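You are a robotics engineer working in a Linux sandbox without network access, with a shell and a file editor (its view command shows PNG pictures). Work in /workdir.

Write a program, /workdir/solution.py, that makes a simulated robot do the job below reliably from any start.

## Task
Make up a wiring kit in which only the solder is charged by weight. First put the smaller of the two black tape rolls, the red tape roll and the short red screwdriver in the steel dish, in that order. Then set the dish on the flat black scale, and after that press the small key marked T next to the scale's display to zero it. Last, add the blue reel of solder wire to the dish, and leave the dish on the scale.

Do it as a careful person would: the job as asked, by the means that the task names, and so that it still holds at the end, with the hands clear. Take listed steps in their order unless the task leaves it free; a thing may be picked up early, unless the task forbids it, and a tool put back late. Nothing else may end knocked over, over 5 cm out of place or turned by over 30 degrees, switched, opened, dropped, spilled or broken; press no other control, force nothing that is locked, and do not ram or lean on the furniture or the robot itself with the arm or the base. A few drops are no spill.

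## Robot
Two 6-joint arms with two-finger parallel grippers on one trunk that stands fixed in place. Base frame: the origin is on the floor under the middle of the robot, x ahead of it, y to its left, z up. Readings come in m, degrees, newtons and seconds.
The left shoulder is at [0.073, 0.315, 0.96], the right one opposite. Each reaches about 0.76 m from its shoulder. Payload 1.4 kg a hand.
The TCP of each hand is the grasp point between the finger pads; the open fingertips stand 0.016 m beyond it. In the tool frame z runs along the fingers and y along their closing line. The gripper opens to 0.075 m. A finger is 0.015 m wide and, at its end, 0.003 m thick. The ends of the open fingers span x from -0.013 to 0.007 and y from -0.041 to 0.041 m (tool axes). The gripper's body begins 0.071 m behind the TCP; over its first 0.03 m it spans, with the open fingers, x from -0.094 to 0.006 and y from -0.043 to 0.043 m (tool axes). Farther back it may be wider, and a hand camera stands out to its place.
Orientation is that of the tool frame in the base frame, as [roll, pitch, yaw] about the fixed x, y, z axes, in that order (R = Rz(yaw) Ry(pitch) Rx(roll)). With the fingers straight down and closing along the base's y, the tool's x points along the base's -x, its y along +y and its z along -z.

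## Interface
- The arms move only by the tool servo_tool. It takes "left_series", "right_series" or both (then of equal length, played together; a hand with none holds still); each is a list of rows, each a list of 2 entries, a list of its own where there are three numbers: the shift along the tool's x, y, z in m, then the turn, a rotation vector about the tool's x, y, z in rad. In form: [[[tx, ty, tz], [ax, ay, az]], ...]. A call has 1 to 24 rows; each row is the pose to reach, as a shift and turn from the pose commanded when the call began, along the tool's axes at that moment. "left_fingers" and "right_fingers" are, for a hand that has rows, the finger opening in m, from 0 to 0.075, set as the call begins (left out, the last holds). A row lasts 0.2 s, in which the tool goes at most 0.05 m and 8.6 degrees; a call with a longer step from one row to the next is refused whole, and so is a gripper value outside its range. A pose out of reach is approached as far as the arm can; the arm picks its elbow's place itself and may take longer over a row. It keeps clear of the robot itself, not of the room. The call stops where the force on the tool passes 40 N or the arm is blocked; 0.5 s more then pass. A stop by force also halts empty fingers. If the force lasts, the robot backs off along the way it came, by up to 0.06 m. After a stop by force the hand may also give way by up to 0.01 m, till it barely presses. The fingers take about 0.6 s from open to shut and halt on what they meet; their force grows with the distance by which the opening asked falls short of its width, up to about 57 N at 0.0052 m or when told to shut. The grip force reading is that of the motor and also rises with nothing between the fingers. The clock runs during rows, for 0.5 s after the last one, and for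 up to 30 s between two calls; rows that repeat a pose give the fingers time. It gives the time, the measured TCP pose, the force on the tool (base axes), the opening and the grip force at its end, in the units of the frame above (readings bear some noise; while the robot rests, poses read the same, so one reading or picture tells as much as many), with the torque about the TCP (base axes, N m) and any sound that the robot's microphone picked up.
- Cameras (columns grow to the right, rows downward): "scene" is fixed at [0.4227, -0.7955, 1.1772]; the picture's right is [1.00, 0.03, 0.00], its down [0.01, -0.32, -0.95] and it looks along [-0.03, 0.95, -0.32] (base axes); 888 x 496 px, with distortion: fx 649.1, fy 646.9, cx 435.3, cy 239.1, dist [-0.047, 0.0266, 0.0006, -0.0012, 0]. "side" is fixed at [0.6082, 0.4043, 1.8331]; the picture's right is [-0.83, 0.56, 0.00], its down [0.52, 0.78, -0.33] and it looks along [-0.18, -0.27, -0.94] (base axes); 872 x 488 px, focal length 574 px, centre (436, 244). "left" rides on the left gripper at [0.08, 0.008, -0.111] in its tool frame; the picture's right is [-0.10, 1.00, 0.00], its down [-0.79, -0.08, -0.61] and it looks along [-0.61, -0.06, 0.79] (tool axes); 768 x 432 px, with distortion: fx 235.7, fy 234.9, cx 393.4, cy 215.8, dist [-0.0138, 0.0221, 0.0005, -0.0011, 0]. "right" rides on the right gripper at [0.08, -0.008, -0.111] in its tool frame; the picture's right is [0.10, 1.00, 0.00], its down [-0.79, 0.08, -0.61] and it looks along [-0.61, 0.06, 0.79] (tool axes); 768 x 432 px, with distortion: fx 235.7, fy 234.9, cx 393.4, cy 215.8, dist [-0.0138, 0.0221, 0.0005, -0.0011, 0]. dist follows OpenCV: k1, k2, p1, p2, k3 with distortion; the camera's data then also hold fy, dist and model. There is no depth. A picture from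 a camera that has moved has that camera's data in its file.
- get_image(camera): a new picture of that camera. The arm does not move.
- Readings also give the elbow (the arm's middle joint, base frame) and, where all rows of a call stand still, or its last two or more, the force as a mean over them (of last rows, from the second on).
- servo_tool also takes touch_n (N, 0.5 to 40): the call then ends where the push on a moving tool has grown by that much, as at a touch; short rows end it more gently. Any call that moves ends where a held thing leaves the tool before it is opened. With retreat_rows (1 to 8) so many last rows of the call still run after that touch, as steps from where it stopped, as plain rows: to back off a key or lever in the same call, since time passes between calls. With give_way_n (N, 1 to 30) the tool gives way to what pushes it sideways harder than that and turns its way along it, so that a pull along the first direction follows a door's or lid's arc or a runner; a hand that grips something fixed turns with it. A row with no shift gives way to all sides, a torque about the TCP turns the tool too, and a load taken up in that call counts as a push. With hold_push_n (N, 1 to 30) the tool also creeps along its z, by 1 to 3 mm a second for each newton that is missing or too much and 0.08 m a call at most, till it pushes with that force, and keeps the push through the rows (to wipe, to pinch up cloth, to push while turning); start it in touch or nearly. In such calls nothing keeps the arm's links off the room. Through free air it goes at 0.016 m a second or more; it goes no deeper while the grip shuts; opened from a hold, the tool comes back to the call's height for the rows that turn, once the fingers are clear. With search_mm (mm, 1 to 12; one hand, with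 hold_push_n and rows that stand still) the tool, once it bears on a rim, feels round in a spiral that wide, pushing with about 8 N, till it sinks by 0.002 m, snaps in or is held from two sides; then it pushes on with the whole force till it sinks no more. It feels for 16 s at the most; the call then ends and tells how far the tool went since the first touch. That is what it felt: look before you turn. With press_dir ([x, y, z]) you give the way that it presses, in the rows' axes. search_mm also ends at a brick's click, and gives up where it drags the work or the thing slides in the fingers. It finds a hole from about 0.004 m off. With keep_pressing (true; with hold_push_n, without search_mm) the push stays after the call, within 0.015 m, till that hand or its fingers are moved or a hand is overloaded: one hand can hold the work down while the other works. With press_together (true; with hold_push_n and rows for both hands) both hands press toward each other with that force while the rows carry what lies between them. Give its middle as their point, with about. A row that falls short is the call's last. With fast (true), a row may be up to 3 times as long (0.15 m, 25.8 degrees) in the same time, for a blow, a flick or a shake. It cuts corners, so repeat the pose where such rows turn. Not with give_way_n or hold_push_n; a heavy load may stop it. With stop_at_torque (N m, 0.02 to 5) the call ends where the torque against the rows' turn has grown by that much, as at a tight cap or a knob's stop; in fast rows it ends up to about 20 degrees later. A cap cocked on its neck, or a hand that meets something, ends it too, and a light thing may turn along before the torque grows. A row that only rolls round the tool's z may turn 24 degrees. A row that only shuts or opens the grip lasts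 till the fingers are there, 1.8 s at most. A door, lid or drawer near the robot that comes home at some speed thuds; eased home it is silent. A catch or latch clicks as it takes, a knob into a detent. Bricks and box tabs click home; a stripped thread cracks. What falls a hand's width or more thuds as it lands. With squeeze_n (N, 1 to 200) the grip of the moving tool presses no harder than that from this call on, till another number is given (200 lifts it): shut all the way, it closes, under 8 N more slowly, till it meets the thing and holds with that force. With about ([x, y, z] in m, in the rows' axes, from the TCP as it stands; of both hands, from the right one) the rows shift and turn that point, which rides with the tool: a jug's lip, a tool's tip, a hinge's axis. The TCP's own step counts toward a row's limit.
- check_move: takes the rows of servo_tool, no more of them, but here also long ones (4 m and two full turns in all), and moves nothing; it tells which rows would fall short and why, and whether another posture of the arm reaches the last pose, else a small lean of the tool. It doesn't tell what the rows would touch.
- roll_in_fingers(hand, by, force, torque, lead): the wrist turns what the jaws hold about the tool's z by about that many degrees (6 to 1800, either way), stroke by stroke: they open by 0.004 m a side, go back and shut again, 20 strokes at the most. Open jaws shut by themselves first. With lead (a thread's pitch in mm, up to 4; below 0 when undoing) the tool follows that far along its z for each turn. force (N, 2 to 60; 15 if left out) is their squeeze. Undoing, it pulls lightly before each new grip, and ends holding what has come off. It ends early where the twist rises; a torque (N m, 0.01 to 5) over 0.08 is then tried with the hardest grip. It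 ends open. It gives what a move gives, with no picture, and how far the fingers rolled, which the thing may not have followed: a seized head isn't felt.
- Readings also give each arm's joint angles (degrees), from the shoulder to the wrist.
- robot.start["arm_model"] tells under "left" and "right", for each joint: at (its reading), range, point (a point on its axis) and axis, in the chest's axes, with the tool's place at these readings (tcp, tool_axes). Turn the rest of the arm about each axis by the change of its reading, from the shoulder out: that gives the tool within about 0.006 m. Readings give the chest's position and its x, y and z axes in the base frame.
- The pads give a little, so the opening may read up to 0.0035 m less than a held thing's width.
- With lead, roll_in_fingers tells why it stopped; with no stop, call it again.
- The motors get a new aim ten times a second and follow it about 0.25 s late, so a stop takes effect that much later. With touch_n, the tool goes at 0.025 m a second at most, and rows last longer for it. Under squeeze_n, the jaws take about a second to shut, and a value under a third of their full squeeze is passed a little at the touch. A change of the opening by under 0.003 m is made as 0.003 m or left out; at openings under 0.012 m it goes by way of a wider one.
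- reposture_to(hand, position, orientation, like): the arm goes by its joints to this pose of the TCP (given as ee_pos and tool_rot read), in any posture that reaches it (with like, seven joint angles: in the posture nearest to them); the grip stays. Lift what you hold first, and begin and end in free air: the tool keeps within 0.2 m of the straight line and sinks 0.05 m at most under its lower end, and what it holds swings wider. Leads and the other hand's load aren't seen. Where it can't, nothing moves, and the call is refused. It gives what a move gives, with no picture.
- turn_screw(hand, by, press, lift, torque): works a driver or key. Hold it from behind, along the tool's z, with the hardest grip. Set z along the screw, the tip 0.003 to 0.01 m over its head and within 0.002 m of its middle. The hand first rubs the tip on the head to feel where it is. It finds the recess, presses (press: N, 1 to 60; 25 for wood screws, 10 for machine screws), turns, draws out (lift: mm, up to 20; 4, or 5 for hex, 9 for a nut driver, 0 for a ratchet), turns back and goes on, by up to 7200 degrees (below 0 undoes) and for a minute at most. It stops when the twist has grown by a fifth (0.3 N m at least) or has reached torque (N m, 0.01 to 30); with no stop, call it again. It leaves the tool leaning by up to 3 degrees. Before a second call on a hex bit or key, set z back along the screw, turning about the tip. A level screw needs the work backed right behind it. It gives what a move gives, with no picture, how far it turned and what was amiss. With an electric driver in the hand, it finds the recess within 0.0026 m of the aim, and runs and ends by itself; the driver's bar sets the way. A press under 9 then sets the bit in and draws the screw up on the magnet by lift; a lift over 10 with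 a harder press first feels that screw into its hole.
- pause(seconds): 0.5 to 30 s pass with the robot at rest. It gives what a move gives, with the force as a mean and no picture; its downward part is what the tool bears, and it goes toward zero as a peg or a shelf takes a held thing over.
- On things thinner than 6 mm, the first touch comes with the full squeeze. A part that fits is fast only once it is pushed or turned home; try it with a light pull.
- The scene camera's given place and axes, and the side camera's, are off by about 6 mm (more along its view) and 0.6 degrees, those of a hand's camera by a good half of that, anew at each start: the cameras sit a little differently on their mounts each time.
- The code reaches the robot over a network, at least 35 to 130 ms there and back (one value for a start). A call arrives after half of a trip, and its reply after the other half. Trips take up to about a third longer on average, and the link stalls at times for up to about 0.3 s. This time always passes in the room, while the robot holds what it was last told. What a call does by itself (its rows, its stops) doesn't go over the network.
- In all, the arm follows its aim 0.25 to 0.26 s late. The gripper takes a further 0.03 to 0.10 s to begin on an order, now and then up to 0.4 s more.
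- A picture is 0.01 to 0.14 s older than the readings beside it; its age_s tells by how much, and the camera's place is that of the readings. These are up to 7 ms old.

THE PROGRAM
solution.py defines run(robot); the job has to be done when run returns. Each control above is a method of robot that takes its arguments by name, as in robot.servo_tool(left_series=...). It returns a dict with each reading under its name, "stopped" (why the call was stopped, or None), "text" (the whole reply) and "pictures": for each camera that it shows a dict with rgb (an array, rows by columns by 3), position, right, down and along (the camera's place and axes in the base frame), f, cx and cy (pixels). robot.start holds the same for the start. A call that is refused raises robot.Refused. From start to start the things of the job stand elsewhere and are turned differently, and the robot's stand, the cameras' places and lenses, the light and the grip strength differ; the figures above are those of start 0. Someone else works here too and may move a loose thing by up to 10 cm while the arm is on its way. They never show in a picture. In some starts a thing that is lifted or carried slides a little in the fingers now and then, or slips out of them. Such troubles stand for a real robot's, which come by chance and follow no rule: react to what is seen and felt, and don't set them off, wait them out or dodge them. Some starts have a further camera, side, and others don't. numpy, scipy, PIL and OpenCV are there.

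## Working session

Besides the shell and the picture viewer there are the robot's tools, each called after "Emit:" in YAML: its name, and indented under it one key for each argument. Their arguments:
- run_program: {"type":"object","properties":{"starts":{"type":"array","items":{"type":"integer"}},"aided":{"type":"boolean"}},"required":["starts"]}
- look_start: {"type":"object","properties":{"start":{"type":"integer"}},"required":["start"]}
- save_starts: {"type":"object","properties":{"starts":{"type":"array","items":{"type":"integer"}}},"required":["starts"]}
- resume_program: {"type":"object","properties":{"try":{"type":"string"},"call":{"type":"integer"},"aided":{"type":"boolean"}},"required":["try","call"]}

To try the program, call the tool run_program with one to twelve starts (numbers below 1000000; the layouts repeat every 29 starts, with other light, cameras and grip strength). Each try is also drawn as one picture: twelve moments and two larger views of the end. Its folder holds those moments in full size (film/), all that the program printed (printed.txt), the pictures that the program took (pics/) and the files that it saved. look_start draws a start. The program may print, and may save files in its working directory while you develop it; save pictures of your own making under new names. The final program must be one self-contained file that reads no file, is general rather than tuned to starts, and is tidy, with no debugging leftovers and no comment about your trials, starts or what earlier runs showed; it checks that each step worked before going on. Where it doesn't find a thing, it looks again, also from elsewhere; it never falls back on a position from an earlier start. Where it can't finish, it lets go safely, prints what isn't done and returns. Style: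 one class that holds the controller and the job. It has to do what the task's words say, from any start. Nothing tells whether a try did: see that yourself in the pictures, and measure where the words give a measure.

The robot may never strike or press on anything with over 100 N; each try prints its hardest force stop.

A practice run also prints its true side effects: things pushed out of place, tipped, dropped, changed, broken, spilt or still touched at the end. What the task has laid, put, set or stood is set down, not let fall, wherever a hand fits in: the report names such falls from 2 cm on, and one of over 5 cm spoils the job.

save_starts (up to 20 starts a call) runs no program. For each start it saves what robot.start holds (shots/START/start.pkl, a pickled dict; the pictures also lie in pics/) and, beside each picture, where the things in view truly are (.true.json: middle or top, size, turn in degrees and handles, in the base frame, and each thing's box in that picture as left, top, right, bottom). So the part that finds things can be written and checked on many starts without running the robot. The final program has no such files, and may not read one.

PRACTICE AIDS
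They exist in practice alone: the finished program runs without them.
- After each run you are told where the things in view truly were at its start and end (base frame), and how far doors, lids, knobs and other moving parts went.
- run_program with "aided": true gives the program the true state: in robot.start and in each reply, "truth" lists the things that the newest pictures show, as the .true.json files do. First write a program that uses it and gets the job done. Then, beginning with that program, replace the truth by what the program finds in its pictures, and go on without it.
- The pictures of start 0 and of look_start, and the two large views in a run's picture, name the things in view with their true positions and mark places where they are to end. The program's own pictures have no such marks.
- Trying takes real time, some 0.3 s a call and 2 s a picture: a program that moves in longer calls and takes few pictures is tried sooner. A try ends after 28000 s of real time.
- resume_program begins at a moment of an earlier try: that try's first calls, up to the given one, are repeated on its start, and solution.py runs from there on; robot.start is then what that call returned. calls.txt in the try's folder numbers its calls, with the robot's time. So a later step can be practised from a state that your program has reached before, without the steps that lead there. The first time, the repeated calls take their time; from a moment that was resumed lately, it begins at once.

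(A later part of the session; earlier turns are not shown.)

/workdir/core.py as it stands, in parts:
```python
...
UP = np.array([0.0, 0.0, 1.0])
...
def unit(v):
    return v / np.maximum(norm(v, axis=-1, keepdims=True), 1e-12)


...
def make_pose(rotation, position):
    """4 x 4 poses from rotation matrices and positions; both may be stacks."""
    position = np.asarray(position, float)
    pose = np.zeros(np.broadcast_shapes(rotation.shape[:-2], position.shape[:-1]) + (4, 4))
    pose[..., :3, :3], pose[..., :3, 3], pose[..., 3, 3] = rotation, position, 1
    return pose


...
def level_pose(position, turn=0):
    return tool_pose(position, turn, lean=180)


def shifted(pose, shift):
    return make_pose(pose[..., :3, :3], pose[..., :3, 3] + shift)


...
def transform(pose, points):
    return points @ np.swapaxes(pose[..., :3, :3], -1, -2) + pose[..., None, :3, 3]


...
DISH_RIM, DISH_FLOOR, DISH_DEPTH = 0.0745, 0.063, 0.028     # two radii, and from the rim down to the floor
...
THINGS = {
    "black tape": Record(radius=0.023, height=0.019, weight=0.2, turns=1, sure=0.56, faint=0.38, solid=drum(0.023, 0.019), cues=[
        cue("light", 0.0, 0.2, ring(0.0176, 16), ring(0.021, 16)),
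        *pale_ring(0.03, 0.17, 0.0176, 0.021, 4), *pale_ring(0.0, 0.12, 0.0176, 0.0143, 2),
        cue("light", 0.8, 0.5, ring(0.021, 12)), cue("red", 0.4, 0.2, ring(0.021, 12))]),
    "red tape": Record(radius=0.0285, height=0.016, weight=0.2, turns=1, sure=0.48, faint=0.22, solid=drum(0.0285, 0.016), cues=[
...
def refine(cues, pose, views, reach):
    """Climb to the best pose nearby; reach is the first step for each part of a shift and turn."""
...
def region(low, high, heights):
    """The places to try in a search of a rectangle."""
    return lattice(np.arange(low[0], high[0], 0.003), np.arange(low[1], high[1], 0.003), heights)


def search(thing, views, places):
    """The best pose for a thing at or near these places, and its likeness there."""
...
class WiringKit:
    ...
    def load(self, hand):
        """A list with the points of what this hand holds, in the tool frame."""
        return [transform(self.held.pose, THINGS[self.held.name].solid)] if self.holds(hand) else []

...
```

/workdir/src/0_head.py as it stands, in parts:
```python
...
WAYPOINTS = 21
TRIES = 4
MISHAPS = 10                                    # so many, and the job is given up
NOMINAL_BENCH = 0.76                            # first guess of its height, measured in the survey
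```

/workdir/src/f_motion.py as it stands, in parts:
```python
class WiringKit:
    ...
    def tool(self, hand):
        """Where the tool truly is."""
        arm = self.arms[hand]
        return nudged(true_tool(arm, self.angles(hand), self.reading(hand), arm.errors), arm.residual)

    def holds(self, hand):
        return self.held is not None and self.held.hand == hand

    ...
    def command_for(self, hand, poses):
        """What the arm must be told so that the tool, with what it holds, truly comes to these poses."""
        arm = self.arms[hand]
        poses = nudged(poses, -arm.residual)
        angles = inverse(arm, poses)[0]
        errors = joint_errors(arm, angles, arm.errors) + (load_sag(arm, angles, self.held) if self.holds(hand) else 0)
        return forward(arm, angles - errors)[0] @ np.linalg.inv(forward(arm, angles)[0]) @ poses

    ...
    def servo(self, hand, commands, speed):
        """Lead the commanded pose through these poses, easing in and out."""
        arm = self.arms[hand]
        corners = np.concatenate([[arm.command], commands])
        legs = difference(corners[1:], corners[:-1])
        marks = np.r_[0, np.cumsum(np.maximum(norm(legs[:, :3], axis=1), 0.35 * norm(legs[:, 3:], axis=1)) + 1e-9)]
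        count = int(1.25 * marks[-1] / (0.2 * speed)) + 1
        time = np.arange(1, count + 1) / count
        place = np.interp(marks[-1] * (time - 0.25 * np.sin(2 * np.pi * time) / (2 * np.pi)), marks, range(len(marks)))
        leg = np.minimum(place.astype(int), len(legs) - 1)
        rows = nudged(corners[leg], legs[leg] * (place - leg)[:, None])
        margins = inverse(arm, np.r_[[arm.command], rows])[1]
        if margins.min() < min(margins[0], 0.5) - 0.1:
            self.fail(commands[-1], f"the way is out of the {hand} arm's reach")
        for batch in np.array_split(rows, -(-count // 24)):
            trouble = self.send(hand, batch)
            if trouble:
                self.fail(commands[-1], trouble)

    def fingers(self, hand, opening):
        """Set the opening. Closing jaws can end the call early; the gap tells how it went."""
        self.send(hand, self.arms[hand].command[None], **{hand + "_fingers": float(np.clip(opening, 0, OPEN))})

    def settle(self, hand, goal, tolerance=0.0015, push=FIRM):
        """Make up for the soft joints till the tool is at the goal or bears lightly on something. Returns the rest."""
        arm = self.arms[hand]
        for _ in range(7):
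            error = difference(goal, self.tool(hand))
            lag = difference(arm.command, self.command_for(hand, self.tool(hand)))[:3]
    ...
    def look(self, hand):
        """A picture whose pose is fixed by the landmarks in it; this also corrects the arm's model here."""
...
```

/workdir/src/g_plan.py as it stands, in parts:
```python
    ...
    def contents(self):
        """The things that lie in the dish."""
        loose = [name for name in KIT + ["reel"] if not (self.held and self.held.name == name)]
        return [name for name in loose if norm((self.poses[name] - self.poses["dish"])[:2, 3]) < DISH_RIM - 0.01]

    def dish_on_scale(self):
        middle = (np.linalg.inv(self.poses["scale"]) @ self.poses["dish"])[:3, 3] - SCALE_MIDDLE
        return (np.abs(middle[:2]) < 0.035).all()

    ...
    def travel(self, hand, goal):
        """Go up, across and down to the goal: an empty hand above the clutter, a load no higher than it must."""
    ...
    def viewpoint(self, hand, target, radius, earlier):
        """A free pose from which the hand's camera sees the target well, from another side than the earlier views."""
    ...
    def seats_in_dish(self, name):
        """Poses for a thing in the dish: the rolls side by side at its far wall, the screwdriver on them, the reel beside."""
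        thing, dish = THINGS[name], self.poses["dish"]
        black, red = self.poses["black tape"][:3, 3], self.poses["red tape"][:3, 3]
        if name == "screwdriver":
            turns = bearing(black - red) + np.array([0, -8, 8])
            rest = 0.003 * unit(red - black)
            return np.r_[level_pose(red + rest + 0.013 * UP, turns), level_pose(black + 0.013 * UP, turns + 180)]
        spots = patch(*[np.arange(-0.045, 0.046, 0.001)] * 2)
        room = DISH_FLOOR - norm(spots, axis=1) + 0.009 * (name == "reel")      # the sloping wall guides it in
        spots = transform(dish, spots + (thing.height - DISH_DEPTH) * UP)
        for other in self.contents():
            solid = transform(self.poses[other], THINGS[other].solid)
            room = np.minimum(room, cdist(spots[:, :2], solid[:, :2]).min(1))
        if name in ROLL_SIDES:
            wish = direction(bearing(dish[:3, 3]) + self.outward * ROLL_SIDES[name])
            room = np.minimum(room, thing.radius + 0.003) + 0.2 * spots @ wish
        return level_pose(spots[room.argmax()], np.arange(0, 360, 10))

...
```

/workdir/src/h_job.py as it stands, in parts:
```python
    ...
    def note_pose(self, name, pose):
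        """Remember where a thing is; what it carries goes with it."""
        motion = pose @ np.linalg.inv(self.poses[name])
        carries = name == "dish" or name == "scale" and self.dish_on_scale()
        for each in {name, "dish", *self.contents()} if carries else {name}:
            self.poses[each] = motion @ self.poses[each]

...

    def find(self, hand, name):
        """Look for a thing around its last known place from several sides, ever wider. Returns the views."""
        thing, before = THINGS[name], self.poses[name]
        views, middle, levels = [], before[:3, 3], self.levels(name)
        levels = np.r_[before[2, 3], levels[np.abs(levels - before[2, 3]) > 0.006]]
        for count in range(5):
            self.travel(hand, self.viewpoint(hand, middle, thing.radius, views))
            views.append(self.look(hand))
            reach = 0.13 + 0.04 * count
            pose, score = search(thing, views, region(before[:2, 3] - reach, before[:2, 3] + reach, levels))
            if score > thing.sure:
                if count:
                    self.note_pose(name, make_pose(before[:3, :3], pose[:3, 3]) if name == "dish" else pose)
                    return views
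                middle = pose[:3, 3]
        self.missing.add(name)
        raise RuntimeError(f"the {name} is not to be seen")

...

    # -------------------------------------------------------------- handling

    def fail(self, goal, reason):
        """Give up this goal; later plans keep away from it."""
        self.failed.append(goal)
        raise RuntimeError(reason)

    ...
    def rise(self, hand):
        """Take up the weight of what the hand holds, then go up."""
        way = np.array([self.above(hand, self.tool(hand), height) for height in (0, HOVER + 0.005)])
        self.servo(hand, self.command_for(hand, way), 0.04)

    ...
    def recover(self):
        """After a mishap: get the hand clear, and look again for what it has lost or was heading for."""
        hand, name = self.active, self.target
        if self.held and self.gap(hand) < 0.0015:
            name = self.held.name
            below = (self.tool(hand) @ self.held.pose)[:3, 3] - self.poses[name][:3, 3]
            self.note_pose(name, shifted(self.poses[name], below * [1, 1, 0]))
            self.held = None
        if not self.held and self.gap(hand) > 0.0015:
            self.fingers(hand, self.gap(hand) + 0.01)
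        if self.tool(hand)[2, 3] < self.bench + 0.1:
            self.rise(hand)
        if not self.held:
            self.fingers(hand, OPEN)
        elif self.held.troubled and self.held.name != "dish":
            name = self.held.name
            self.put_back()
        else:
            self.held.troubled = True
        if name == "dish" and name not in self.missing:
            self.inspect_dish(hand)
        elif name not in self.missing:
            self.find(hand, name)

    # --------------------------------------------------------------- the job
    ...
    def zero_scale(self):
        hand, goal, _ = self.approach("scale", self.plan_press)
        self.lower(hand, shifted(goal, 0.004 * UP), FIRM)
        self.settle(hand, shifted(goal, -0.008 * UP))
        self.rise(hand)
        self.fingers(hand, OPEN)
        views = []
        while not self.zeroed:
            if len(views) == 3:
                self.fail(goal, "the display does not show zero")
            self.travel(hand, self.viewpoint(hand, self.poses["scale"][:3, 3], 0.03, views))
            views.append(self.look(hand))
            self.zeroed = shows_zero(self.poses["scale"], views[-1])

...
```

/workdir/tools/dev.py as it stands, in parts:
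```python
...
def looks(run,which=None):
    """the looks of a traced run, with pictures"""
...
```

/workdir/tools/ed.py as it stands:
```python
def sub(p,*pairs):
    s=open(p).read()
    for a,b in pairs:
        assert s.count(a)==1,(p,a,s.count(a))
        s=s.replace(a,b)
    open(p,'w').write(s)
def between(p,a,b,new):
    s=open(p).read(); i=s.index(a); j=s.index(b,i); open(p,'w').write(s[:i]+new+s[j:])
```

```bash
cd /workdir && cat > tools/seat2.py <<'E'
import sys; sys.path[:0]=['/workdir/tools']
from dev import *
for d in sorted(sum((glob.glob(f'/workdir/runs/{a}*/looks.pkl') for a in sys.argv[1:]),[])):
    run=d.split('/')[-2]; Ls=pickle.load(open(d,'rb'))
    j=[i for i,v in enumerate(Ls) if v['held'] and v['held'].name=='screwdriver']
    if not j or len(Ls)<j[-1]+3: continue
    g=Ls[j[-1]]; T=g['truth']; s=T['short screwdriver']
    r=np.array(T['red tape']['centre']); b=np.array(T['black tape']['centre']); ax=unit((b-r)*[1,1,0]); ay=np.cross(UP,ax)
    P=g['tool']@g['held'].pose; mid=transform(P,np.array([[0.028,0,0]]))[0]
    e=np.array(s['centre'])-mid; er=r-g['poses']['red tape'][:3,3]
    s2=Ls[j[-1]+1]['truth']['short screwdriver']; c=np.array(s2['centre'])-np.array(Ls[j[-1]+1]['truth']['red tape']['centre'])
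    print(run,f"held true-belief along {e@ax*1e3:.0f} across {e@ay*1e3:.0f} z {e[2]*1e3:.0f} tilt {s['tilt']} belief {np.degrees(np.arccos(P[2,0])):.0f} age {g['call']-s['call']}| red true-belief {er@ax*1e3:.0f},{er@ay*1e3:.0f} | hover mid rel red {(np.array(s['centre'])-r)@ax*1e3:.0f} | after {c@ax*1e3:.0f} | toolz·ax {g['tool'][:3,2]@ax:.2f} radial·ax {unit(r[:2]-[0.073,0.315])@ax[:2]:.2f}")
E
python3 tools/seat2.py 01 02; grep -n -A12 'pick screwdriver' runs/023_start86/log.txt | head -0; awk '/put_in_dish screwdriver/,/move_dish/' runs/023_start86/log.txt | cut -c1-200 | sed 's/ \+/ /g' | head -60
```

```text
010_start0 held true-belief along 13 across 3 z -11 tilt 83 belief 90 age 0| red true-belief 2,3 | hover mid rel red 40 | after 47 | toolz·ax 0.48 radial·ax 0.66
014_start0 held true-belief along 9 across 4 z -2 tilt 82 belief 90 age 0| red true-belief 7,7 | hover mid rel red 30 | after 37 | toolz·ax 0.62 radial·ax 0.58
014_start1 held true-belief along 8 across 1 z -4 tilt 82 belief 90 age 0| red true-belief 7,3 | hover mid rel red 28 | after 35 | toolz·ax 0.65 radial·ax 0.58
014_start19 held true-belief along 18 across 8 z -3 tilt 82 belief 90 age 0| red true-belief 16,6 | hover mid rel red 31 | after 39 | toolz·ax 0.60 radial·ax 0.58
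014_start3 held true-belief along 13 across 4 z -5 tilt 83 belief 90 age 0| red true-belief 6,3 | hover mid rel red 34 | after 43 | toolz·ax 0.52 radial·ax 0.74
015_start0 held true-belief along 14 across 7 z -5 tilt 81 belief 91 age 0| red true-belief 9,7 | hover mid rel red 26 | after 20 | toolz·ax 0.59 radial·ax 0.57
015_start3 held true-belief along 7 across 1 z -0 tilt 82 belief 90 age 0| red true-belief 6,5 | hover mid rel red 23 | after 29 | toolz·ax 0.50 radial·ax 0.74
015_start34 held true-belief along 26 across 12 z -9 tilt 84 belief 90 age 0| red true-belief 23,16 | hover mid rel red 29 | after 28 | toolz·ax 0.47 radial·ax 0.69
015_start35 held true-belief along -11 across -0 z -4 tilt 84 belief 90 age 0| red true-belief -13,-2 | hover mid rel red 27 | after 28 | toolz·ax 0.69 radial·ax 0.61
015_start41 held true-belief along -16 across -5 z -1 tilt 83 belief 90 age 0| red true-belief -14,-2 | hover mid rel red 25 | after 27 | toolz·ax 0.69 radial·ax 0.67
015_start46 held true-belief along 12 across 20 z -1 tilt 83 belief 90 age 0| red true-belief 10,14 | hover mid rel red 28 | after 29 | toolz·ax 0.65 radial·ax 0.65
015_start47 held true-belief along 8 across -2 z -5 tilt 83 belief 90 age 0| red true-belief 6,1 | hover mid rel red 22 | after 28 | toolz·ax 0.62 radial·ax 0.68
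015_start52 held true-belief along -1 across 9 z -2 tilt 82 belief 90 age 0| red true-belief 4,9 | hover mid rel red 19 | after 28 | toolz·ax 0.64 radial·ax 0.66
018_start62 held true-belief along -23 across -4 z -11 tilt 83 belief 90 age 0| red true-belief -20,-2 | hover mid rel red 21 | after 28 | toolz·ax 0.73 radial·ax 0.65
018_start66 held true-belief along -11 across 4 z -5 tilt 83 belief 90 age 0| red true-belief -11,5 | hover mid rel red 23 | after 29 | toolz·ax 0.57 radial·ax 0.68
018_start68 held true-belief along -5 across -0 z -12 tilt 83 belief 90 age 0| red true-belief -7,0 | hover mid rel red 30 | after 28 | toolz·ax 0.67 radial·ax 0.63
018_start69 held true-belief along 4 across -0 z -5 tilt 82 belief 90 age 0| red true-belief 4,-0 | hover mid rel red 25 | after 28 | toolz·ax 0.66 radial·ax 0.59
018_start71 held true-belief along -3 across 1 z -6 tilt 82 belief 90 age 0| red true-belief -2,3 | hover mid rel red 25 | after 27 | toolz·ax 0.66 radial·ax 0.62
018_start72 held true-belief along 21 across 5 z 1 tilt 85 belief 90 age 0| red true-belief 17,5 | hover mid rel red 31 | after 28 | toolz·ax 0.58 radial·ax 0.62
018_start73 held true-belief along 15 across 7 z 1 tilt 82 belief 90 age 0| red true-belief 13,10 | hover mid rel red 26 | after 30 | toolz·ax 0.47 radial·ax 0.54
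018_start77 held true-belief along 16 across 7 z -2 tilt 82 belief 90 age 0| red true-belief 14,6 | hover mid rel red 29 | after 36 | toolz·ax 0.61 radial·ax 0.55
018_start83 held true-belief along 25 across 12 z -8 tilt 82 belief 90 age 0| red true-belief 25,15 | hover mid rel red 28 | after 31 | toolz·ax 0.58 radial·ax 0.60
018_start84 held true-belief along 6 across 6 z -1 tilt 82 belief 90 age 0| red true-belief 5,4 | hover mid rel red 24 | after 27 | toolz·ax 0.65 radial·ax 0.35
019_start47 held true-belief along 9 across -3 z -3 tilt 82 belief 91 age 0| red true-belief 3,-1 | hover mid rel red 23 | after 36 | toolz·ax 0.63 radial·ax 0.70
019_start60 held true-belief along -7 across 3 z -0 tilt 86 belief 90 age 0| red true-belief -10,4 | hover mid rel red 30 | after 28 | toolz·ax 0.52 radial·ax 0.69
019_start71 held true-belief along -4 across 0 z -4 tilt 83 belief 90 age 0| red true-belief -4,4 | hover mid rel red 24 | after 28 | toolz·ax 0.66 radial·ax 0.60
019_start73 held true-belief along 16 across 5 z 1 tilt 83 belief 91 age 0| red true-belief 10,7 | hover mid rel red 31 | after 28 | toolz·ax 0.46 radial·ax 0.56
019_start74 held true-belief along -20 across 1 z -1 tilt 81 belief 90 age 0| red true-belief -152,-125 | hover mid rel red 120 | after 106 | toolz·ax -0.54 radial·ax -0.60
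019_start84 held true-belief along 8 across 4 z -2 tilt 83 belief 90 age 0| red true-belief 6,4 | hover mid rel red 26 | after 31 | toolz·ax 0.65 radial·ax 0.62
022_start71 held true-belief along 0 across -1 z -0 tilt 85 belief 91 age 0| red true-belief -2,3 | hover mid rel red 25 | after 29 | toolz·ax 0.61 radial·ax 0.57
022_start74 held true-belief along 20 across -0 z -0 tilt 84 belief 90 age 0| red true-belief 15,2 | hover mid rel red 30 | after 35 | toolz·ax 0.64 radial·ax 0.60
022_start78 held true-belief along 9 across 9 z 1 tilt 84 belief 90 age 0| red true-belief 6,12 | hover mid rel red 26 | after 28 | toolz·ax 0.58 radial·ax 0.53
022_start79 held true-belief along -10 across 2 z -12 tilt 82 belief 90 age 0| red true-belief -14,4 | hover mid rel red 26 | after 29 | toolz·ax 0.63 radial·ax 0.57
022_start80 held true-belief along 2 across 4 z -2 tilt 87 belief 90 age 0| red true-belief -3,3 | hover mid rel red 31 | after 28 | toolz·ax 0.66 radial·ax 0.62
022_start85 held true-belief along 22 across -0 z -7 tilt 83 belief 90 age 0| red true-belief 17,2 | hover mid rel red 31 | after 27 | toolz·ax 0.48 radial·ax 0.65
022_start86 held true-belief along 6 across 11 z -6 tilt 83 belief 90 age 0| red true-belief 2,11 | hover mid rel red 29 | after 27 | toolz·ax 0.46 radial·ax 0.59
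023_start75 held true-belief along 26 across 20 z -5 tilt 82 belief 90 age 0| red true-belief 19,20 | hover mid rel red 35 | after 39 | toolz·ax 0.56 radial·ax 0.65
023_start76 held true-belief along 8 across -4 z -2 tilt 83 belief 90 age 0| red true-belief 4,-2 | hover mid rel red 27 | after 36 | toolz·ax 0.64 radial·ax 0.68
023_start80 held true-belief along -2 across 1 z 0 tilt 83 belief 90 age 0| red true-belief -5,4 | hover mid rel red 25 | after 28 | toolz·ax 0.65 radial·ax 0.58
023_start81 held true-belief along 5 across 4 z -6 tilt 83 belief 90 age 0| red true-belief -0,7 | hover mid rel red 25 | after 33 | toolz·ax 0.62 radial·ax 0.59
023_start82 held true-belief along 11 across 3 z -2 tilt 90 belief 91 age 0| red true-belief 7,5 | hover mid rel red 25 | after 28 | toolz·ax 0.61 radial·ax 0.59
023_start86 held true-belief along 9 across 9 z -9 tilt 82 belief 90 age 0| red true-belief 2,11 | hover mid rel red 30 | after 42 | toolz·ax 0.45 radial·ax 0.65
023_start87 held true-belief along 10 across 6 z -8 tilt 83 belief 90 age 0| red true-belief 6,8 | hover mid rel red 33 | after 38 | toolz·ax 0.62 radial·ax 0.62
[105 312s] >put_in_dish screwdriver
[105 312s] >pick screwdriver 
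[105 312s] >approach screwdriver 
[105 312s] plan_grasp screwdriver -> left (0.6375,0.2909,0.7851 h3 lean27 tilt5) 0.0470 
[106 316s] travel left (0.6373,0.2956,0.8301 h3 lean27 tilt5) -> n=1 off=[-0.6 0.8 8.1]
[107 317s] fingers left 0.0470 -> gap 0.0469 0.1
[109 318s] settle left (0.6373,0.2956,0.8301 h3 lean27 tilt5) 0.0030 -> [0.1 1.2 0.8] n=2 lag=[ 2.1 0.4 -0.7] F=[-15.4, 0.6, -1.2]
[110 319s] look left -> #8 s8 q3=44 res=[-1. 0.9 0.5 0. 0. 0. ]
[110 319s] refine screwdriver [0.6368,0.2901,0.7752 y8 t0,0] 0.44 shift [-2.6 0.2 0. ]
[110 319s] confirm screwdriver -> True 
[111 321s] settle left (0.6356,0.2940,0.8131 h3 lean27 tilt5) 0.0020 0.0200 -> [-1.8 -1.5 -1.8] n=1 lag=[ 0.1 -1.2 -2.6] F=[6.0, 0.3, 1.7]
[112 322s] settle left (0.6356,0.2923,0.7971 h3 lean27 tilt5) 0.0020 0.0200 -> [-0.1 -1.6 -1.7] n=1 lag=[-0.1 -2.7 -4.3] F=[-4.1, 0.8, 1.1]
[114 324s] settle left (0.6357,0.2910,0.7851 h3 lean27 tilt5) -> [-0.5 -0. -1.1] n=2 lag=[-1. -2.8 -8.6] F=[-3.7, 0.0, 0.7]
[114 324s] lower left (0.6357,0.2910,0.7851 h3 lean27 tilt5) 0.0200 -> 0.0011 
[115 325s] fingers left 0.0300 -> gap 0.0297 0.0
[116 326s] fingers left 0.0260 -> gap 0.0259 0.1
[117 326s] fingers left 0 -> gap 0.0241 50.4
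[118 329s] >approach dish 
[118 329s] plan_release <(6, 4, 4)> -> left (0.3568,0.3524,0.8130 h-38 lean27 tilt5) 0.0361 
[120 339s] travel left (0.3568,0.3524,0.8580 h-38 lean27 tilt5) -> n=2 off=[-1.7 1.5 2.9]
[120 339s] settle left (0.3568,0.3524,0.8580 h-38 lean27 tilt5) 0.0030 -> [ 1.7 -1.5 -2.9] n=0 lag=[ 2.5 -1.7 -2.2] F=[-1.1, 0.2, 0.5]
[121 341s] look left -> #9 s1 q3=124 res=[-0.2 0.5 -0.6 0. 0.1 0. ]
[121 341s] refine dish [0.3644,0.3197,0.8031 y-0 t-0,-2] 0.64 shift [ 0.1 -1.2 0. ]
[121 341s] confirm dish -> True 
[121 341s] >set_down left (0.3569,0.3516,0.8130 h-38 lean27 tilt5) 0.0361 0.0240
[123 346s] settle left (0.3569,0.3516,0.8390 h-38 lean27 tilt5) 0.0020 0.0120 -> [0.8 0.1 1.2] n=2 lag=[ 0.2 -3.5 -3. ] F=[0.8, 1.0, 0.8]
[124 348s] settle left (0.3569,0.3516,0.8230 h-38 lean27 tilt5) 0.0020 0.0120 -> [-0.5 0.2 -0.1] n=1 lag=[-0.3 -3.3 -3.1] F=[-0.4, 1.1, 0.6]
[125 352s] settle left (0.3569,0.3516,0.8110 h-38 lean27 tilt5) -> [-7.2 0.9 -6.8] n=1 lag=[-7.6 -2.4 -9.8] F=[-4.3, -1.6, 7.1]
[125 352s] lower left (0.3569,0.3516,0.8110 h-38 lean27 tilt5) 0.0120 -> 0.0068 
[127 360s] fingers left 0.0361 -> gap 0.0357 0.0
[129 364s] fingers left 0.0750 -> gap 0.0749 0.0
[129 364s] >inspect_dish left
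[129 364s] >find left dish
[130 370s] travel left (0.3444,0.3001,0.9017 h-56 lean0 tilt-25) -> n=1 off=[-0.3 -0.3 3.2]
[131 372s] look left -> #10 s19 q3=129 res=[-0.7 -1.7 0.4 -0.1 0. -0.1]
[131 372s] search dish [0.3653,0.3208,0.8031 y0 t0,0] 0.80 views 1
[132 379s] travel left (0.3853,0.3408,0.9017 h-86 lean0 tilt0) -> n=1 off=[ 2.5 -1. 3.8]
[133 380s] look left -> #11 s40 q3=105 res=[-0.9 -0.9 1.2 -0.1 -0. -0.2]
[133 381s] search dish [0.3649,0.3206,0.8031 y0 t0,0] 0.75 views 2
[133 381s] find left dish -> <2> [0.3649,0.3206,0.8031 y-0 t-0,-2]
[133 381s] refine black tape [0.4024,0.3098,0.7939 y-40 t0,-0] 0.80 shift [-2.5 -0.3 0. ]
[133 381s] refine red tape [0.3586,0.3492,0.7923 y50 t0,-0] 0.58 shift [-1.5 0.4 0. ]
[133 381s] refine screwdriver [0.3562,0.3480,0.8052 y-32 t-0,0] 0.51 shift [-1.6 -2.8 0. ]
[133 381s] >move_dish 
```

```bash
cd /workdir && rm -rf /tmp/src_bak6 && cp -r src /tmp/src_bak6 && python3 - <<'E'
import sys; sys.path.insert(0,'tools')
from ed import *
sub('src/f_motion.py',
('''            if trouble:
                self.fail(commands[-1], trouble)
''','''            if trouble:
                self.hold_still(hand)
                self.fail(commands[-1], trouble)

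    def hold_still(self, hand):
        """After a stop the arm's command is not known: give it the one that keeps the tool where it is."""
        pose = self.command_for(hand, self.tool(hand))
        angles = Rotation.from_matrix(pose[:3, :3]).as_euler("xyz", degrees=True)
        self.reply = self.robot.reposture_to(hand=hand, position=pose[:3, 3].tolist(), orientation=angles.tolist(),
                                             like=self.reply[hand + "_joint angles"])
        self.arms[hand].command = pose
'''))
sub('src/g_plan.py',
('''        return (np.abs(middle[:2]) < 0.035).all()''','''        return (np.abs(middle[:2] - [0, 0.02]) < 0.045).all()'''),
('''            rest = 0.003 * unit(red - black)
            return np.r_[level_pose(red + rest + 0.013 * UP, turns), level_pose(black + 0.013 * UP, turns + 180)]''',
'''            short = 0.007 * unit(red - black)                   # it slides on toward its blade as it touches down
            return shifted(np.r_[level_pose(red + short, turns), level_pose(black - short, turns + 180)], 0.015 * UP)'''))
between('src/h_job.py','    def find(self, hand, name):','    # -------------------------------------------------------------- handling','''    def look_around(self, hand, place, radius, views):
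        """Add a view of a place from a new side."""
        self.travel(hand, self.viewpoint(hand, place, radius, views))
        views.append(self.look(hand))

    def find(self, hand, name):
        """Look for a thing around its last known place from several sides, ever wider. Returns the views."""
        thing, before = THINGS[name], self.poses[name]
        views, middle, levels = [], before[:3, 3], self.levels(name)
        levels = np.r_[before[2, 3], levels[np.abs(levels - before[2, 3]) > 0.006]]
        for count in range(SIGHTS):
            self.look_around(hand, middle, thing.radius, views)
            reach = 0.13 + 0.04 * count
            pose, score = search(thing, views, region(before[:2, 3] - reach, before[:2, 3] + reach, levels))
            if score > thing.sure:
                if count:
                    self.note_pose(name, make_pose(before[:3, :3], pose[:3, 3]) if name == "dish" else pose)
                    return views
                middle = pose[:3, 3]
        self.missing.add(name)
        raise RuntimeError(f"the {name} is not to be seen")

    def spot_in_dish(self, name, views):
        """Whether these views show a thing at its place in the dish or elsewhere in it; its pose is taken over."""
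        thing = THINGS[name]
        pose, score = refine(thing.cues, self.poses[name], views, [0.003, 0.003, 0, 0, 0, 0.1 * (thing.turns > 1)])
        if score < 0.45:
            places = region([-DISH_FLOOR] * 2, [DISH_FLOOR] * 2, thing.height - DISH_DEPTH + np.array([0, 0.014]))
            places = places[norm(places[:, :2], axis=1) < DISH_FLOOR - thing.radius + 0.01]
            elsewhere = search(thing, views, transform(self.poses["dish"], places))
            pose, score = elsewhere if elsewhere[1] > 0.5 else (pose, score)
        if score > thing.faint:
            self.poses[name] = pose
            self.missing.discard(name)
        return score > thing.faint

    def inspect_dish(self, hand):
        """Find the dish anew, and in it all that it should hold; glare can hide a thing from one side."""
        views = self.find(hand, "dish")
        unseen = {name for name in self.contents() if not self.spot_in_dish(name, views)} - self.hidden
        while unseen and len(views) < SIGHTS:
            self.look_around(hand, self.poses["dish"][:3, 3], DISH_RIM, views)
            unseen = {name for name in unseen if not self.spot_in_dish(name, views[-2:])}
        self.missing |= unseen
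        if self.missing:
            raise RuntimeError("not to be seen in the dish: " + ", ".join(sorted(self.missing)))

''')
sub('src/h_job.py',
('''        self.servo(hand, self.command_for(hand, way), 0.04)''',
 '''        self.servo(hand, self.command_for(hand, way), 0.07 if self.holds(hand) and self.held.name == "dish" else 0.04)'''),
('''        if name == "dish" and name not in self.missing:
            self.inspect_dish(hand)
        elif name not in self.missing:
            self.find(hand, name)
''','''        if name in self.missing or self.held and self.held.name == name:
            return
        if name == "dish":
            self.inspect_dish(hand)
        else:
            self.find(hand, name)
'''),
('''            self.travel(hand, self.viewpoint(hand, self.poses["scale"][:3, 3], 0.03, views))
            views.append(self.look(hand))
''','''            self.look_around(hand, self.poses["scale"][:3, 3], 0.03, views)
'''))
sub('src/0_head.py',('TRIES = 4\n','TRIES, SIGHTS = 4, 5                            # approaches to one thing; views of one place\n'))
E
python3 build.py - && cp tools/dry.py /tmp/dry.py && time bash tools/dry.sh 022_start86; python3 build.py exp/e2.py
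```

```text
5s plan_grasp black tape -> left (.479,.300,.799 h30 lean8 tilt-0) .066  q3=82
5s plan_release <(36, 4, 4)> -> left (.396,.314,.797 h-10 lean8 tilt-0) .056  q3=108 q3=105 q3=106
6s plan_grasp red tape -> left (.489,.288,.786 h50 lean0 tilt-0) .075  q3=71
7s plan_release <(36, 4, 4)> -> left (.359,.350,.800 h100 lean0 tilt0) .067  q3=119 q3=117 q3=105
8s plan_grasp screwdriver -> left (.639,.293,.786 h3 lean27 tilt5) .047  q3=43
9s plan_release <(6, 4, 4)> -> left (.352,.359,.818 h-41 lean27 tilt5) .037  q3=123 q3=129 q3=106
11s plan_pinch -> left (.296,.315,.793 h89 lean32 tilt17) .030  q3=157
12s plan_release <(6, 36, 4, 4)> scale -> left (.355,-.154,.812 h39 lean32 tilt17) .019  q3=61 q3=51 q3=67
13s plan_press -> right (.473,-.121,.799 h45 lean0 tilt-0) 0  q3=52 q3=82
14s plan_grasp reel -> right (.353,-.005,.783 h-60 lean8 tilt-0) .072  q3=89
15s plan_release <(36, 4, 4)> -> right (.363,-.207,.814 h5 lean8 tilt-0) .062  q3=111 q3=89 q3=81
16s PRINT The wiring kit is made up.
real	0m17.801s
user	0m19.310s
sys	0m0.626s
```

Emit:
run_program:
  starts: [75,88,89,91,92,104]
  aided: true

```text
start 75: the program ran to its end; ended at 436 s after 237 calls; force stops 0; side effects: none; picture: runs/026_start75/film.png
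truly, at the start (base frame, m): insulating tape middle [0.543, 0.258, 0.786], turned -90.0 degrees; steel parts dish middle [0.424, 0.277, 0.783], turned -92.0 degrees; insulating tape middle [0.552, 0.245, 0.768], turned -90.0 degrees; short screwdriver middle [0.732, 0.253, 0.77], turned -99.0 degrees; kitchen scale middle [0.467, -0.239, 0.769], turned -68.0 degrees; kitchen scale tare button middle [0.408, -0.322, 0.779], slid to -0.0 (shut 0.0, open 0.002); solder reel middle [0.396, -0.017, 0.783], turned -120.0 degrees; handle rest middle [0.439, 0.08, 0.808], turned -152.0 degrees; guitar string middle [0.502, 0.527, 0.777]; guitar string middle [0.501, 0.459, 0.767]; soldering iron middle [0.559, 0.145, 0.837], turned 28.0 degrees; guitar string middle [0.488, 0.703, 0.815]; guitar string middle [0.543, 0.541, 0.776]; guitar string middle [0.49, 0.707, 0.813]; guitar string middle [0.483, 0.716, 0.814]; guitar neck middle [0.579, 0.51, 0.781], turned -33.0 degrees
truly, at the end (base frame, m): insulating tape middle [0.517, -0.233, 0.801], turned -144.0 degrees; steel parts dish middle [0.484, -0.217, 0.799], turned -100.0 degrees; insulating tape middle [0.484, -0.189, 0.8], turned -117.0 degrees; short screwdriver middle [0.501, -0.21, 0.819], turned -136.0 degrees; kitchen scale middle [0.467, -0.239, 0.769], turned -68.0 degrees; kitchen scale tare button middle [0.408, -0.322, 0.779], slid to -0.0 (shut 0.0, open 0.002); solder reel middle [0.462, -0.25, 0.815], turned -102.0 degrees; string offcut middle [0.464, 0.538, 0.763]; guitar string middle [0.502, 0.527, 0.777]; guitar string middle [0.501, 0.459, 0.767]; guitar string middle [0.543, 0.541, 0.776]; guitar string middle [0.488, 0.703, 0.815]; guitar neck middle [0.579, 0.51, 0.781], turned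 -33.0 degrees; guitar string middle [0.49, 0.707, 0.813]; guitar string middle [0.483, 0.716, 0.814]; bass knob middle [0.53, 0.714, 0.815], turned to 0.0 degrees (shut 0.0, open 290.0)
truly, parts that move: kitchen scale tare button slides from 0 (shut) to 2 (open) mm: -0 at the start, -0 to 2 on the way, -0 at the end; long-nose pliers handle turns from 0 (shut) to 28 (open) degrees: -0 at the start, -0 to -0 on the way, -0 at the end; sixth tuner key turns from 0 (shut) to 360 (open) degrees: -0 at the start, -0 to -0 on the way, -0 at the end; fifth tuner key turns from 0 (shut) to 360 (open) degrees: -0 at the start, -0 to -0 on the way, -0 at the end; slip-joint pliers handle turns from 0 (shut) to 28 (open) degrees: 0 at the start, 0 to 0 on the way, 0 at the end; third tuner key turns from 0 (shut) to 360 (open) degrees: -0 at the start, -0 to -0 on the way, -0 at the end; fourth tuner key turns from 0 (shut) to 360 (open) degrees: -0 at the start, -0 to -0 on the way, -0 at the end; second tuner key turns from 0 (shut) to 360 (open) degrees: -0 at the start, -0 to -0 on the way, -0 at the end
The wiring kit is made up.

start 88: the program ran to its end; ended at 522 s after 285 calls; force stops 0; side effects: none; picture: runs/026_start88/film.png
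truly, at the start (base frame, m): insulating tape middle [0.543, 0.308, 0.786], turned -90.0 degrees; steel parts dish middle [0.424, 0.327, 0.783], turned -92.0 degrees; insulating tape middle [0.552, 0.295, 0.768], turned -90.0 degrees; short screwdriver middle [0.732, 0.303, 0.77], turned -99.0 degrees; kitchen scale middle [0.476, -0.188, 0.769], turned 97.0 degrees; kitchen scale tare button middle [0.554, -0.123, 0.779], slid to -0.0 (shut 0.0, open 0.002); solder reel middle [0.434, 0.008, 0.783], turned 18.0 degrees; handle rest middle [0.439, 0.13, 0.808], turned -152.0 degrees; soldering iron middle [0.559, 0.195, 0.837], turned 28.0 degrees; guitar string middle [0.502, 0.577, 0.777]; guitar string middle [0.501, 0.509, 0.767]; slip-joint pliers handle middle [0.545, 0.146, 0.768], turned to 0.0 degrees (shut 0.0, open 28.0); slip-joint pliers middle [0.555, 0.172, 0.768], turned -155.0 degrees; guitar string middle [0.488, 0.753, 0.815]; guitar string middle [0.543, 0.591, 0.776]; guitar string middle [0.491, 0.757, 0.813]
truly, at the end (base frame, m): insulating tape middle [0.473, -0.232, 0.801], turned 169.0 degrees; steel parts dish middle [0.462, -0.195, 0.799], turned -144.0 degrees; insulating tape middle [0.478, -0.174, 0.8], turned 28.0 degrees; short screwdriver middle [0.443, -0.209, 0.802], turned 7.0 degrees; kitchen scale middle [0.476, -0.188, 0.769], turned 97.0 degrees; kitchen scale tare button middle [0.554, -0.123, 0.779], slid to -0.0 (shut 0.0, open 0.002); solder reel middle [0.511, -0.203, 0.839], turned 51.0 degrees; guitar string middle [0.501, 0.509, 0.767]; guitar string middle [0.502, 0.577, 0.777]; guitar neck middle [0.579, 0.56, 0.781], turned -33.0 degrees; long-nose pliers middle [0.618, 0.364, 0.766], turned -174.0 degrees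; soldering iron middle [0.565, 0.197, 0.836], turned 29.0 degrees; handle rest middle [0.439, 0.13, 0.808], turned -152.0 degrees; long-nose pliers handle middle [0.599, 0.348, 0.766], turned to -0.0 degrees (shut 0.0, open 28.0)
truly, parts that move: kitchen scale tare button slides from 0 (shut) to 2 (open) mm: -0 at the start, -0 to 2 on the way, -0 at the end; slip-joint pliers handle turns from 0 (shut) to 28 (open) degrees: 0 at the start, 0 to 0 on the way, 0 at the end; long-nose pliers handle turns from 0 (shut) to 28 (open) degrees: -0 at the start, -0 to -0 on the way, -0 at the end; sixth tuner key turns from 0 (shut) to 360 (open) degrees: -0 at the start, -0 to -0 on the way, -0 at the end; fifth tuner key turns from 0 (shut) to 360 (open) degrees: -0 at the start, -0 to -0 on the way, -0 at the end; fourth tuner key turns from 0 (shut) to 360 (open) degrees: -0 at the start, -0 to -0 on the way, -0 at the end; third tuner key turns from 0 (shut) to 360 (open) degrees: -0 at the start, -0 to -0 on the way, -0 at the end
Mishap: the reel meets something on its way down
The wiring kit is made up.

start 89: the program ran to its end; ended at 394 s after 212 calls; force stops 0; side effects: none; picture: runs/026_start89/film.png
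truly, at the start (base frame, m): insulating tape middle [0.493, 0.258, 0.786], turned -90.0 degrees; steel parts dish middle [0.374, 0.277, 0.783], turned -92.0 degrees; insulating tape middle [0.502, 0.245, 0.768], turned -90.0 degrees; short screwdriver middle [0.682, 0.253, 0.77], turned -99.0 degrees; kitchen scale middle [0.451, -0.204, 0.769], turned 170.0 degrees; kitchen scale tare button middle [0.411, -0.11, 0.779], slid to -0.0 (shut 0.0, open 0.002); solder reel middle [0.469, -0.03, 0.783], turned -169.0 degrees; soldering iron middle [0.509, 0.145, 0.837], turned 28.0 degrees; handle rest middle [0.389, 0.08, 0.808], turned -152.0 degrees; slip-joint pliers middle [0.505, 0.122, 0.768], turned -155.0 degrees; tape scrap middle [0.547, 0.232, 0.766], turned -90.0 degrees; slip-joint pliers handle middle [0.495, 0.096, 0.768], turned to 0.0 degrees (shut 0.0, open 28.0); long-nose pliers handle middle [0.549, 0.298, 0.766], turned to -0.0 degrees (shut 0.0, open 28.0); long-nose pliers middle [0.568, 0.314, 0.766], turned -173.0 degrees; guitar string middle [0.451, 0.459, 0.767]; iron stand middle [0.594, 0.205, 0.807], turned -165.0 degrees
truly, at the end (base frame, m): insulating tape middle [0.451, -0.258, 0.801], turned 143.0 degrees; steel parts dish middle [0.445, -0.22, 0.799], turned -146.0 degrees; insulating tape middle [0.465, -0.202, 0.8], turned -158.0 degrees; short screwdriver middle [0.461, -0.229, 0.819], turned 175.0 degrees; kitchen scale middle [0.451, -0.204, 0.769], turned 170.0 degrees; kitchen scale tare button middle [0.411, -0.11, 0.779], slid to -0.0 (shut 0.0, open 0.002); solder reel middle [0.409, -0.229, 0.824], turned -141.0 degrees; string offcut middle [0.414, 0.538, 0.763]; guitar string middle [0.452, 0.527, 0.777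]; guitar string middle [0.451, 0.459, 0.767]; guitar string middle [0.493, 0.541, 0.776]; guitar string middle [0.438, 0.703, 0.815]; guitar neck middle [0.529, 0.51, 0.781], turned -33.0 degrees; guitar string middle [0.441, 0.707, 0.813]; guitar string middle [0.433, 0.716, 0.814]; long-nose pliers middle [0.568, 0.314, 0.766], turned -174.0 degrees
truly, parts that move: kitchen scale tare button slides from 0 (shut) to 2 (open) mm: -0 at the start, -0 to 2 on the way, -0 at the end; slip-joint pliers handle turns from 0 (shut) to 28 (open) degrees: 0 at the start, 0 to 0 on the way, 0 at the end; long-nose pliers handle turns from 0 (shut) to 28 (open) degrees: -0 at the start, -0 to -0 on the way, -0 at the end; sixth tuner key turns from 0 (shut) to 360 (open) degrees: -0 at the start, -0 to -0 on the way, -0 at the end; fifth tuner key turns from 0 (shut) to 360 (open) degrees: -0 at the start, -0 to -0 on the way, -0 at the end; fourth tuner key turns from 0 (shut) to 360 (open) degrees: -0 at the start, -0 to -0 on the way, -0 at the end
The wiring kit is made up.

start 91: the program ran to its end; ended at 449 s after 238 calls; force stops 0; side effects: none; picture: runs/026_start91/film.png
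truly, at the start (base frame, m): insulating tape middle [0.543, 0.258, 0.786], turned -90.0 degrees; steel parts dish middle [0.424, 0.277, 0.783], turned -92.0 degrees; insulating tape middle [0.552, 0.245, 0.768], turned -90.0 degrees; short screwdriver middle [0.732, 0.253, 0.77], turned -99.0 degrees; kitchen scale middle [0.509, -0.188, 0.769], turned 79.0 degrees; kitchen scale tare button middle [0.604, -0.151, 0.779], slid to -0.0 (shut 0.0, open 0.002); solder reel middle [0.452, -0.007, 0.783], turned -168.0 degrees; handle rest middle [0.439, 0.08, 0.808], turned -152.0 degrees; string offcut middle [0.464, 0.538, 0.763]; soldering iron middle [0.559, 0.145, 0.837], turned 28.0 degrees; guitar string middle [0.502, 0.527, 0.777]; guitar string middle [0.501, 0.459, 0.767]; guitar string middle [0.488, 0.703, 0.815]; slip-joint pliers handle middle [0.545, 0.096, 0.768], turned to 0.0 degrees (shut 0.0, open 28.0); guitar string middle [0.483, 0.716, 0.814]; guitar string middle [0.491, 0.707, 0.813]
truly, at the end (base frame, m): insulating tape middle [0.49, -0.219, 0.801], turned -177.0 degrees; steel parts dish middle [0.48, -0.187, 0.799], turned -135.0 degrees; insulating tape middle [0.5, -0.165, 0.8], turned -77.0 degrees; short screwdriver middle [0.499, -0.192, 0.819], turned -178.0 degrees; kitchen scale middle [0.509, -0.188, 0.769], turned 79.0 degrees; kitchen scale tare button middle [0.604, -0.151, 0.779], slid to -0.0 (shut 0.0, open 0.002); solder reel middle [0.443, -0.196, 0.815], turned -135.0 degrees; guitar string middle [0.502, 0.527, 0.777]; guitar string middle [0.501, 0.459, 0.767]; guitar neck middle [0.579, 0.51, 0.781], turned -33.0 degrees
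truly, parts that move: kitchen scale tare button slides from 0 (shut) to 2 (open) mm: -0 at the start, -0 to 2 on the way, -0 at the end; slip-joint pliers handle turns from 0 (shut) to 28 (open) degrees: 0 at the start, 0 to 0 on the way, 0 at the end; sixth tuner key turns from 0 (shut) to 360 (open) degrees: -0 at the start, -0 to -0 on the way, -0 at the end; long-nose pliers handle turns from 0 (shut) to 28 (open) degrees: -0 at the start, -0 to -0 on the way, -0 at the end; fifth tuner key turns from 0 (shut) to 360 (open) degrees: -0 at the start, -0 to -0 on the way, -0 at the end; fourth tuner key turns from 0 (shut) to 360 (open) degrees: -0 at the start, -0 to -0 on the way, -0 at the end; second tuner key turns from 0 (shut) to 360 (open) degrees: -0 at the start, -0 to -0 on the way, -0 at the end; third tuner key turns from 0 (shut) to 360 (open) degrees: -0 at the start, -0 to -0 on the way, -0 at the end
The wiring kit is made up.

start 92: the program ran to its end; ended at 428 s after 233 calls; force stops 0; side effects: none; picture: runs/026_start92/film.png
truly, at the start (base frame, m): insulating tape middle [0.493, 0.258, 0.786], turned -90.0 degrees; steel parts dish middle [0.374, 0.277, 0.783], turned -92.0 degrees; insulating tape middle [0.502, 0.245, 0.768], turned -90.0 degrees; short screwdriver middle [0.682, 0.253, 0.77], turned -99.0 degrees; kitchen scale middle [0.441, -0.23, 0.769], turned 12.0 degrees; kitchen scale tare button middle [0.513, -0.303, 0.779], slid to -0.0 (shut 0.0, open 0.002); solder reel middle [0.474, -0.044, 0.783], turned -167.0 degrees; handle rest middle [0.389, 0.08, 0.808], turned -152.0 degrees; soldering iron middle [0.509, 0.145, 0.837], turned 28.0 degrees; slip-joint pliers middle [0.505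, 0.122, 0.768], turned -155.0 degrees; tape scrap middle [0.547, 0.232, 0.766], turned -90.0 degrees; slip-joint pliers handle middle [0.495, 0.096, 0.768], turned to 0.0 degrees (shut 0.0, open 28.0); long-nose pliers handle middle [0.549, 0.298, 0.766], turned to -0.0 degrees (shut 0.0, open 28.0); long-nose pliers middle [0.567, 0.314, 0.766], turned -173.0 degrees; guitar string middle [0.451, 0.459, 0.767]; lid middle [0.664, 0.103, 0.988], turned -152.0 degrees
truly, at the end (base frame, m): insulating tape middle [0.454, -0.225, 0.801], turned -152.0 degrees; steel parts dish middle [0.434, -0.202, 0.799], turned -136.0 degrees; insulating tape middle [0.445, -0.171, 0.8], turned -167.0 degrees; short screwdriver middle [0.444, -0.202, 0.822], turned -165.0 degrees; kitchen scale middle [0.441, -0.23, 0.769], turned 12.0 degrees; kitchen scale tare button middle [0.513, -0.303, 0.779], slid to -0.0 (shut 0.0, open 0.002); solder reel middle [0.396, -0.213, 0.815], turned -144.0 degrees; string offcut middle [0.414, 0.538, 0.763]; guitar string middle [0.451, 0.459, 0.767]; guitar string middle [0.452, 0.527, 0.777]; guitar string middle [0.493, 0.541, 0.776]; guitar neck middle [0.529, 0.51, 0.781], turned -33.0 degrees; long-nose pliers middle [0.567, 0.314, 0.766], turned -174.0 degrees; long-nose pliers handle middle [0.548, 0.298, 0.766], turned to -0.0 degrees (shut 0.0, open 28.0); large screwdriver middle [0.641, 0.399, 0.773], turned -65.0 degrees; sixth tuner key middle [0.609, 0.401, 0.795], turned to 0.0 degrees (shut 0.0, open 360.0)
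truly, parts that move: kitchen scale tare button slides from 0 (shut) to 2 (open) mm: -0 at the start, -0 to 2 on the way, -0 at the end; slip-joint pliers handle turns from 0 (shut) to 28 (open) degrees: 0 at the start, 0 to 0 on the way, 0 at the end; long-nose pliers handle turns from 0 (shut) to 28 (open) degrees: -0 at the start, -0 to -0 on the way, -0 at the end; sixth tuner key turns from 0 (shut) to 360 (open) degrees: -0 at the start, -0 to -0 on the way, 0 at the end; fifth tuner key turns from 0 (shut) to 360 (open) degrees: -0 at the start, -0 to -0 on the way, -0 at the end; fourth tuner key turns from 0 (shut) to 360 (open) degrees: -0 at the start, -0 to -0 on the way, -0 at the end; third tuner key turns from 0 (shut) to 360 (open) degrees: -0 at the start, -0 to -0 on the way, -0 at the end; second tuner key turns from 0 (shut) to 360 (open) degrees: -0 at the start, -0 to -0 on the way, -0 at the end
The wiring kit is made up.

start 104: the program ran to its end; ended at 548 s after 309 calls; force stops 0; side effects: none; picture: runs/026_start104/film.png
truly, at the start (base frame, m): insulating tape middle [0.543, 0.258, 0.786], turned -90.0 degrees; steel parts dish middle [0.424, 0.277, 0.783], turned -92.0 degrees; insulating tape middle [0.552, 0.245, 0.768], turned -90.0 degrees; short screwdriver middle [0.732, 0.253, 0.77], turned -99.0 degrees; kitchen scale middle [0.467, -0.239, 0.769], turned -68.0 degrees; kitchen scale tare button middle [0.408, -0.322, 0.779], slid to -0.0 (shut 0.0, open 0.002); solder reel middle [0.396, -0.017, 0.783], turned -120.0 degrees; handle rest middle [0.439, 0.08, 0.808], turned -152.0 degrees; guitar string middle [0.502, 0.527, 0.777]; guitar string middle [0.501, 0.459, 0.767]; soldering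 iron middle [0.559, 0.145, 0.837], turned 28.0 degrees; guitar string middle [0.543, 0.541, 0.776]; guitar string middle [0.488, 0.703, 0.815]; guitar string middle [0.49, 0.707, 0.813]; guitar string middle [0.483, 0.716, 0.814]; guitar neck middle [0.579, 0.51, 0.781], turned -33.0 degrees
truly, at the end (base frame, m): insulating tape middle [0.488, -0.272, 0.801], turned -14.0 degrees; steel parts dish middle [0.483, -0.234, 0.799], turned -109.0 degrees; insulating tape middle [0.489, -0.214, 0.8], turned -165.0 degrees; short screwdriver middle [0.484, -0.237, 0.818], turned 172.0 degrees; kitchen scale middle [0.467, -0.239, 0.769], turned -68.0 degrees; kitchen scale tare button middle [0.408, -0.322, 0.779], slid to -0.0 (shut 0.0, open 0.002); solder reel middle [0.524, -0.238, 0.826], turned -147.0 degrees; guitar string middle [0.502, 0.527, 0.777]; guitar string middle [0.501, 0.459, 0.767]; guitar string middle [0.543, 0.541, 0.776]; guitar neck middle [0.579, 0.51, 0.781], turned -33.0 degrees; guitar string middle [0.488, 0.703, 0.815]; guitar string middle [0.49, 0.707, 0.813]; guitar string middle [0.483, 0.716, 0.814]; long-nose pliers middle [0.617, 0.314, 0.766], turned -173.0 degrees; long-nose pliers handle middle [0.599, 0.298, 0.766], turned to -0.0 degrees (shut 0.0, open 28.0)
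truly, parts that move: kitchen scale tare button slides from 0 (shut) to 2 (open) mm: -0 at the start, -0 to 2 on the way, -0 at the end; long-nose pliers handle turns from 0 (shut) to 28 (open) degrees: -0 at the start, -0 to -0 on the way, -0 at the end; sixth tuner key turns from 0 (shut) to 360 (open) degrees: -0 at the start, -0 to -0 on the way, -0 at the end; fifth tuner key turns from 0 (shut) to 360 (open) degrees: -0 at the start, -0 to -0 on the way, -0 at the end; slip-joint pliers handle turns from 0 (shut) to 28 (open) degrees: 0 at the start, 0 to 0 on the way, 0 at the end
Mishap: the fingers do not hold the red tape as they should
The wiring kit is made up.
```

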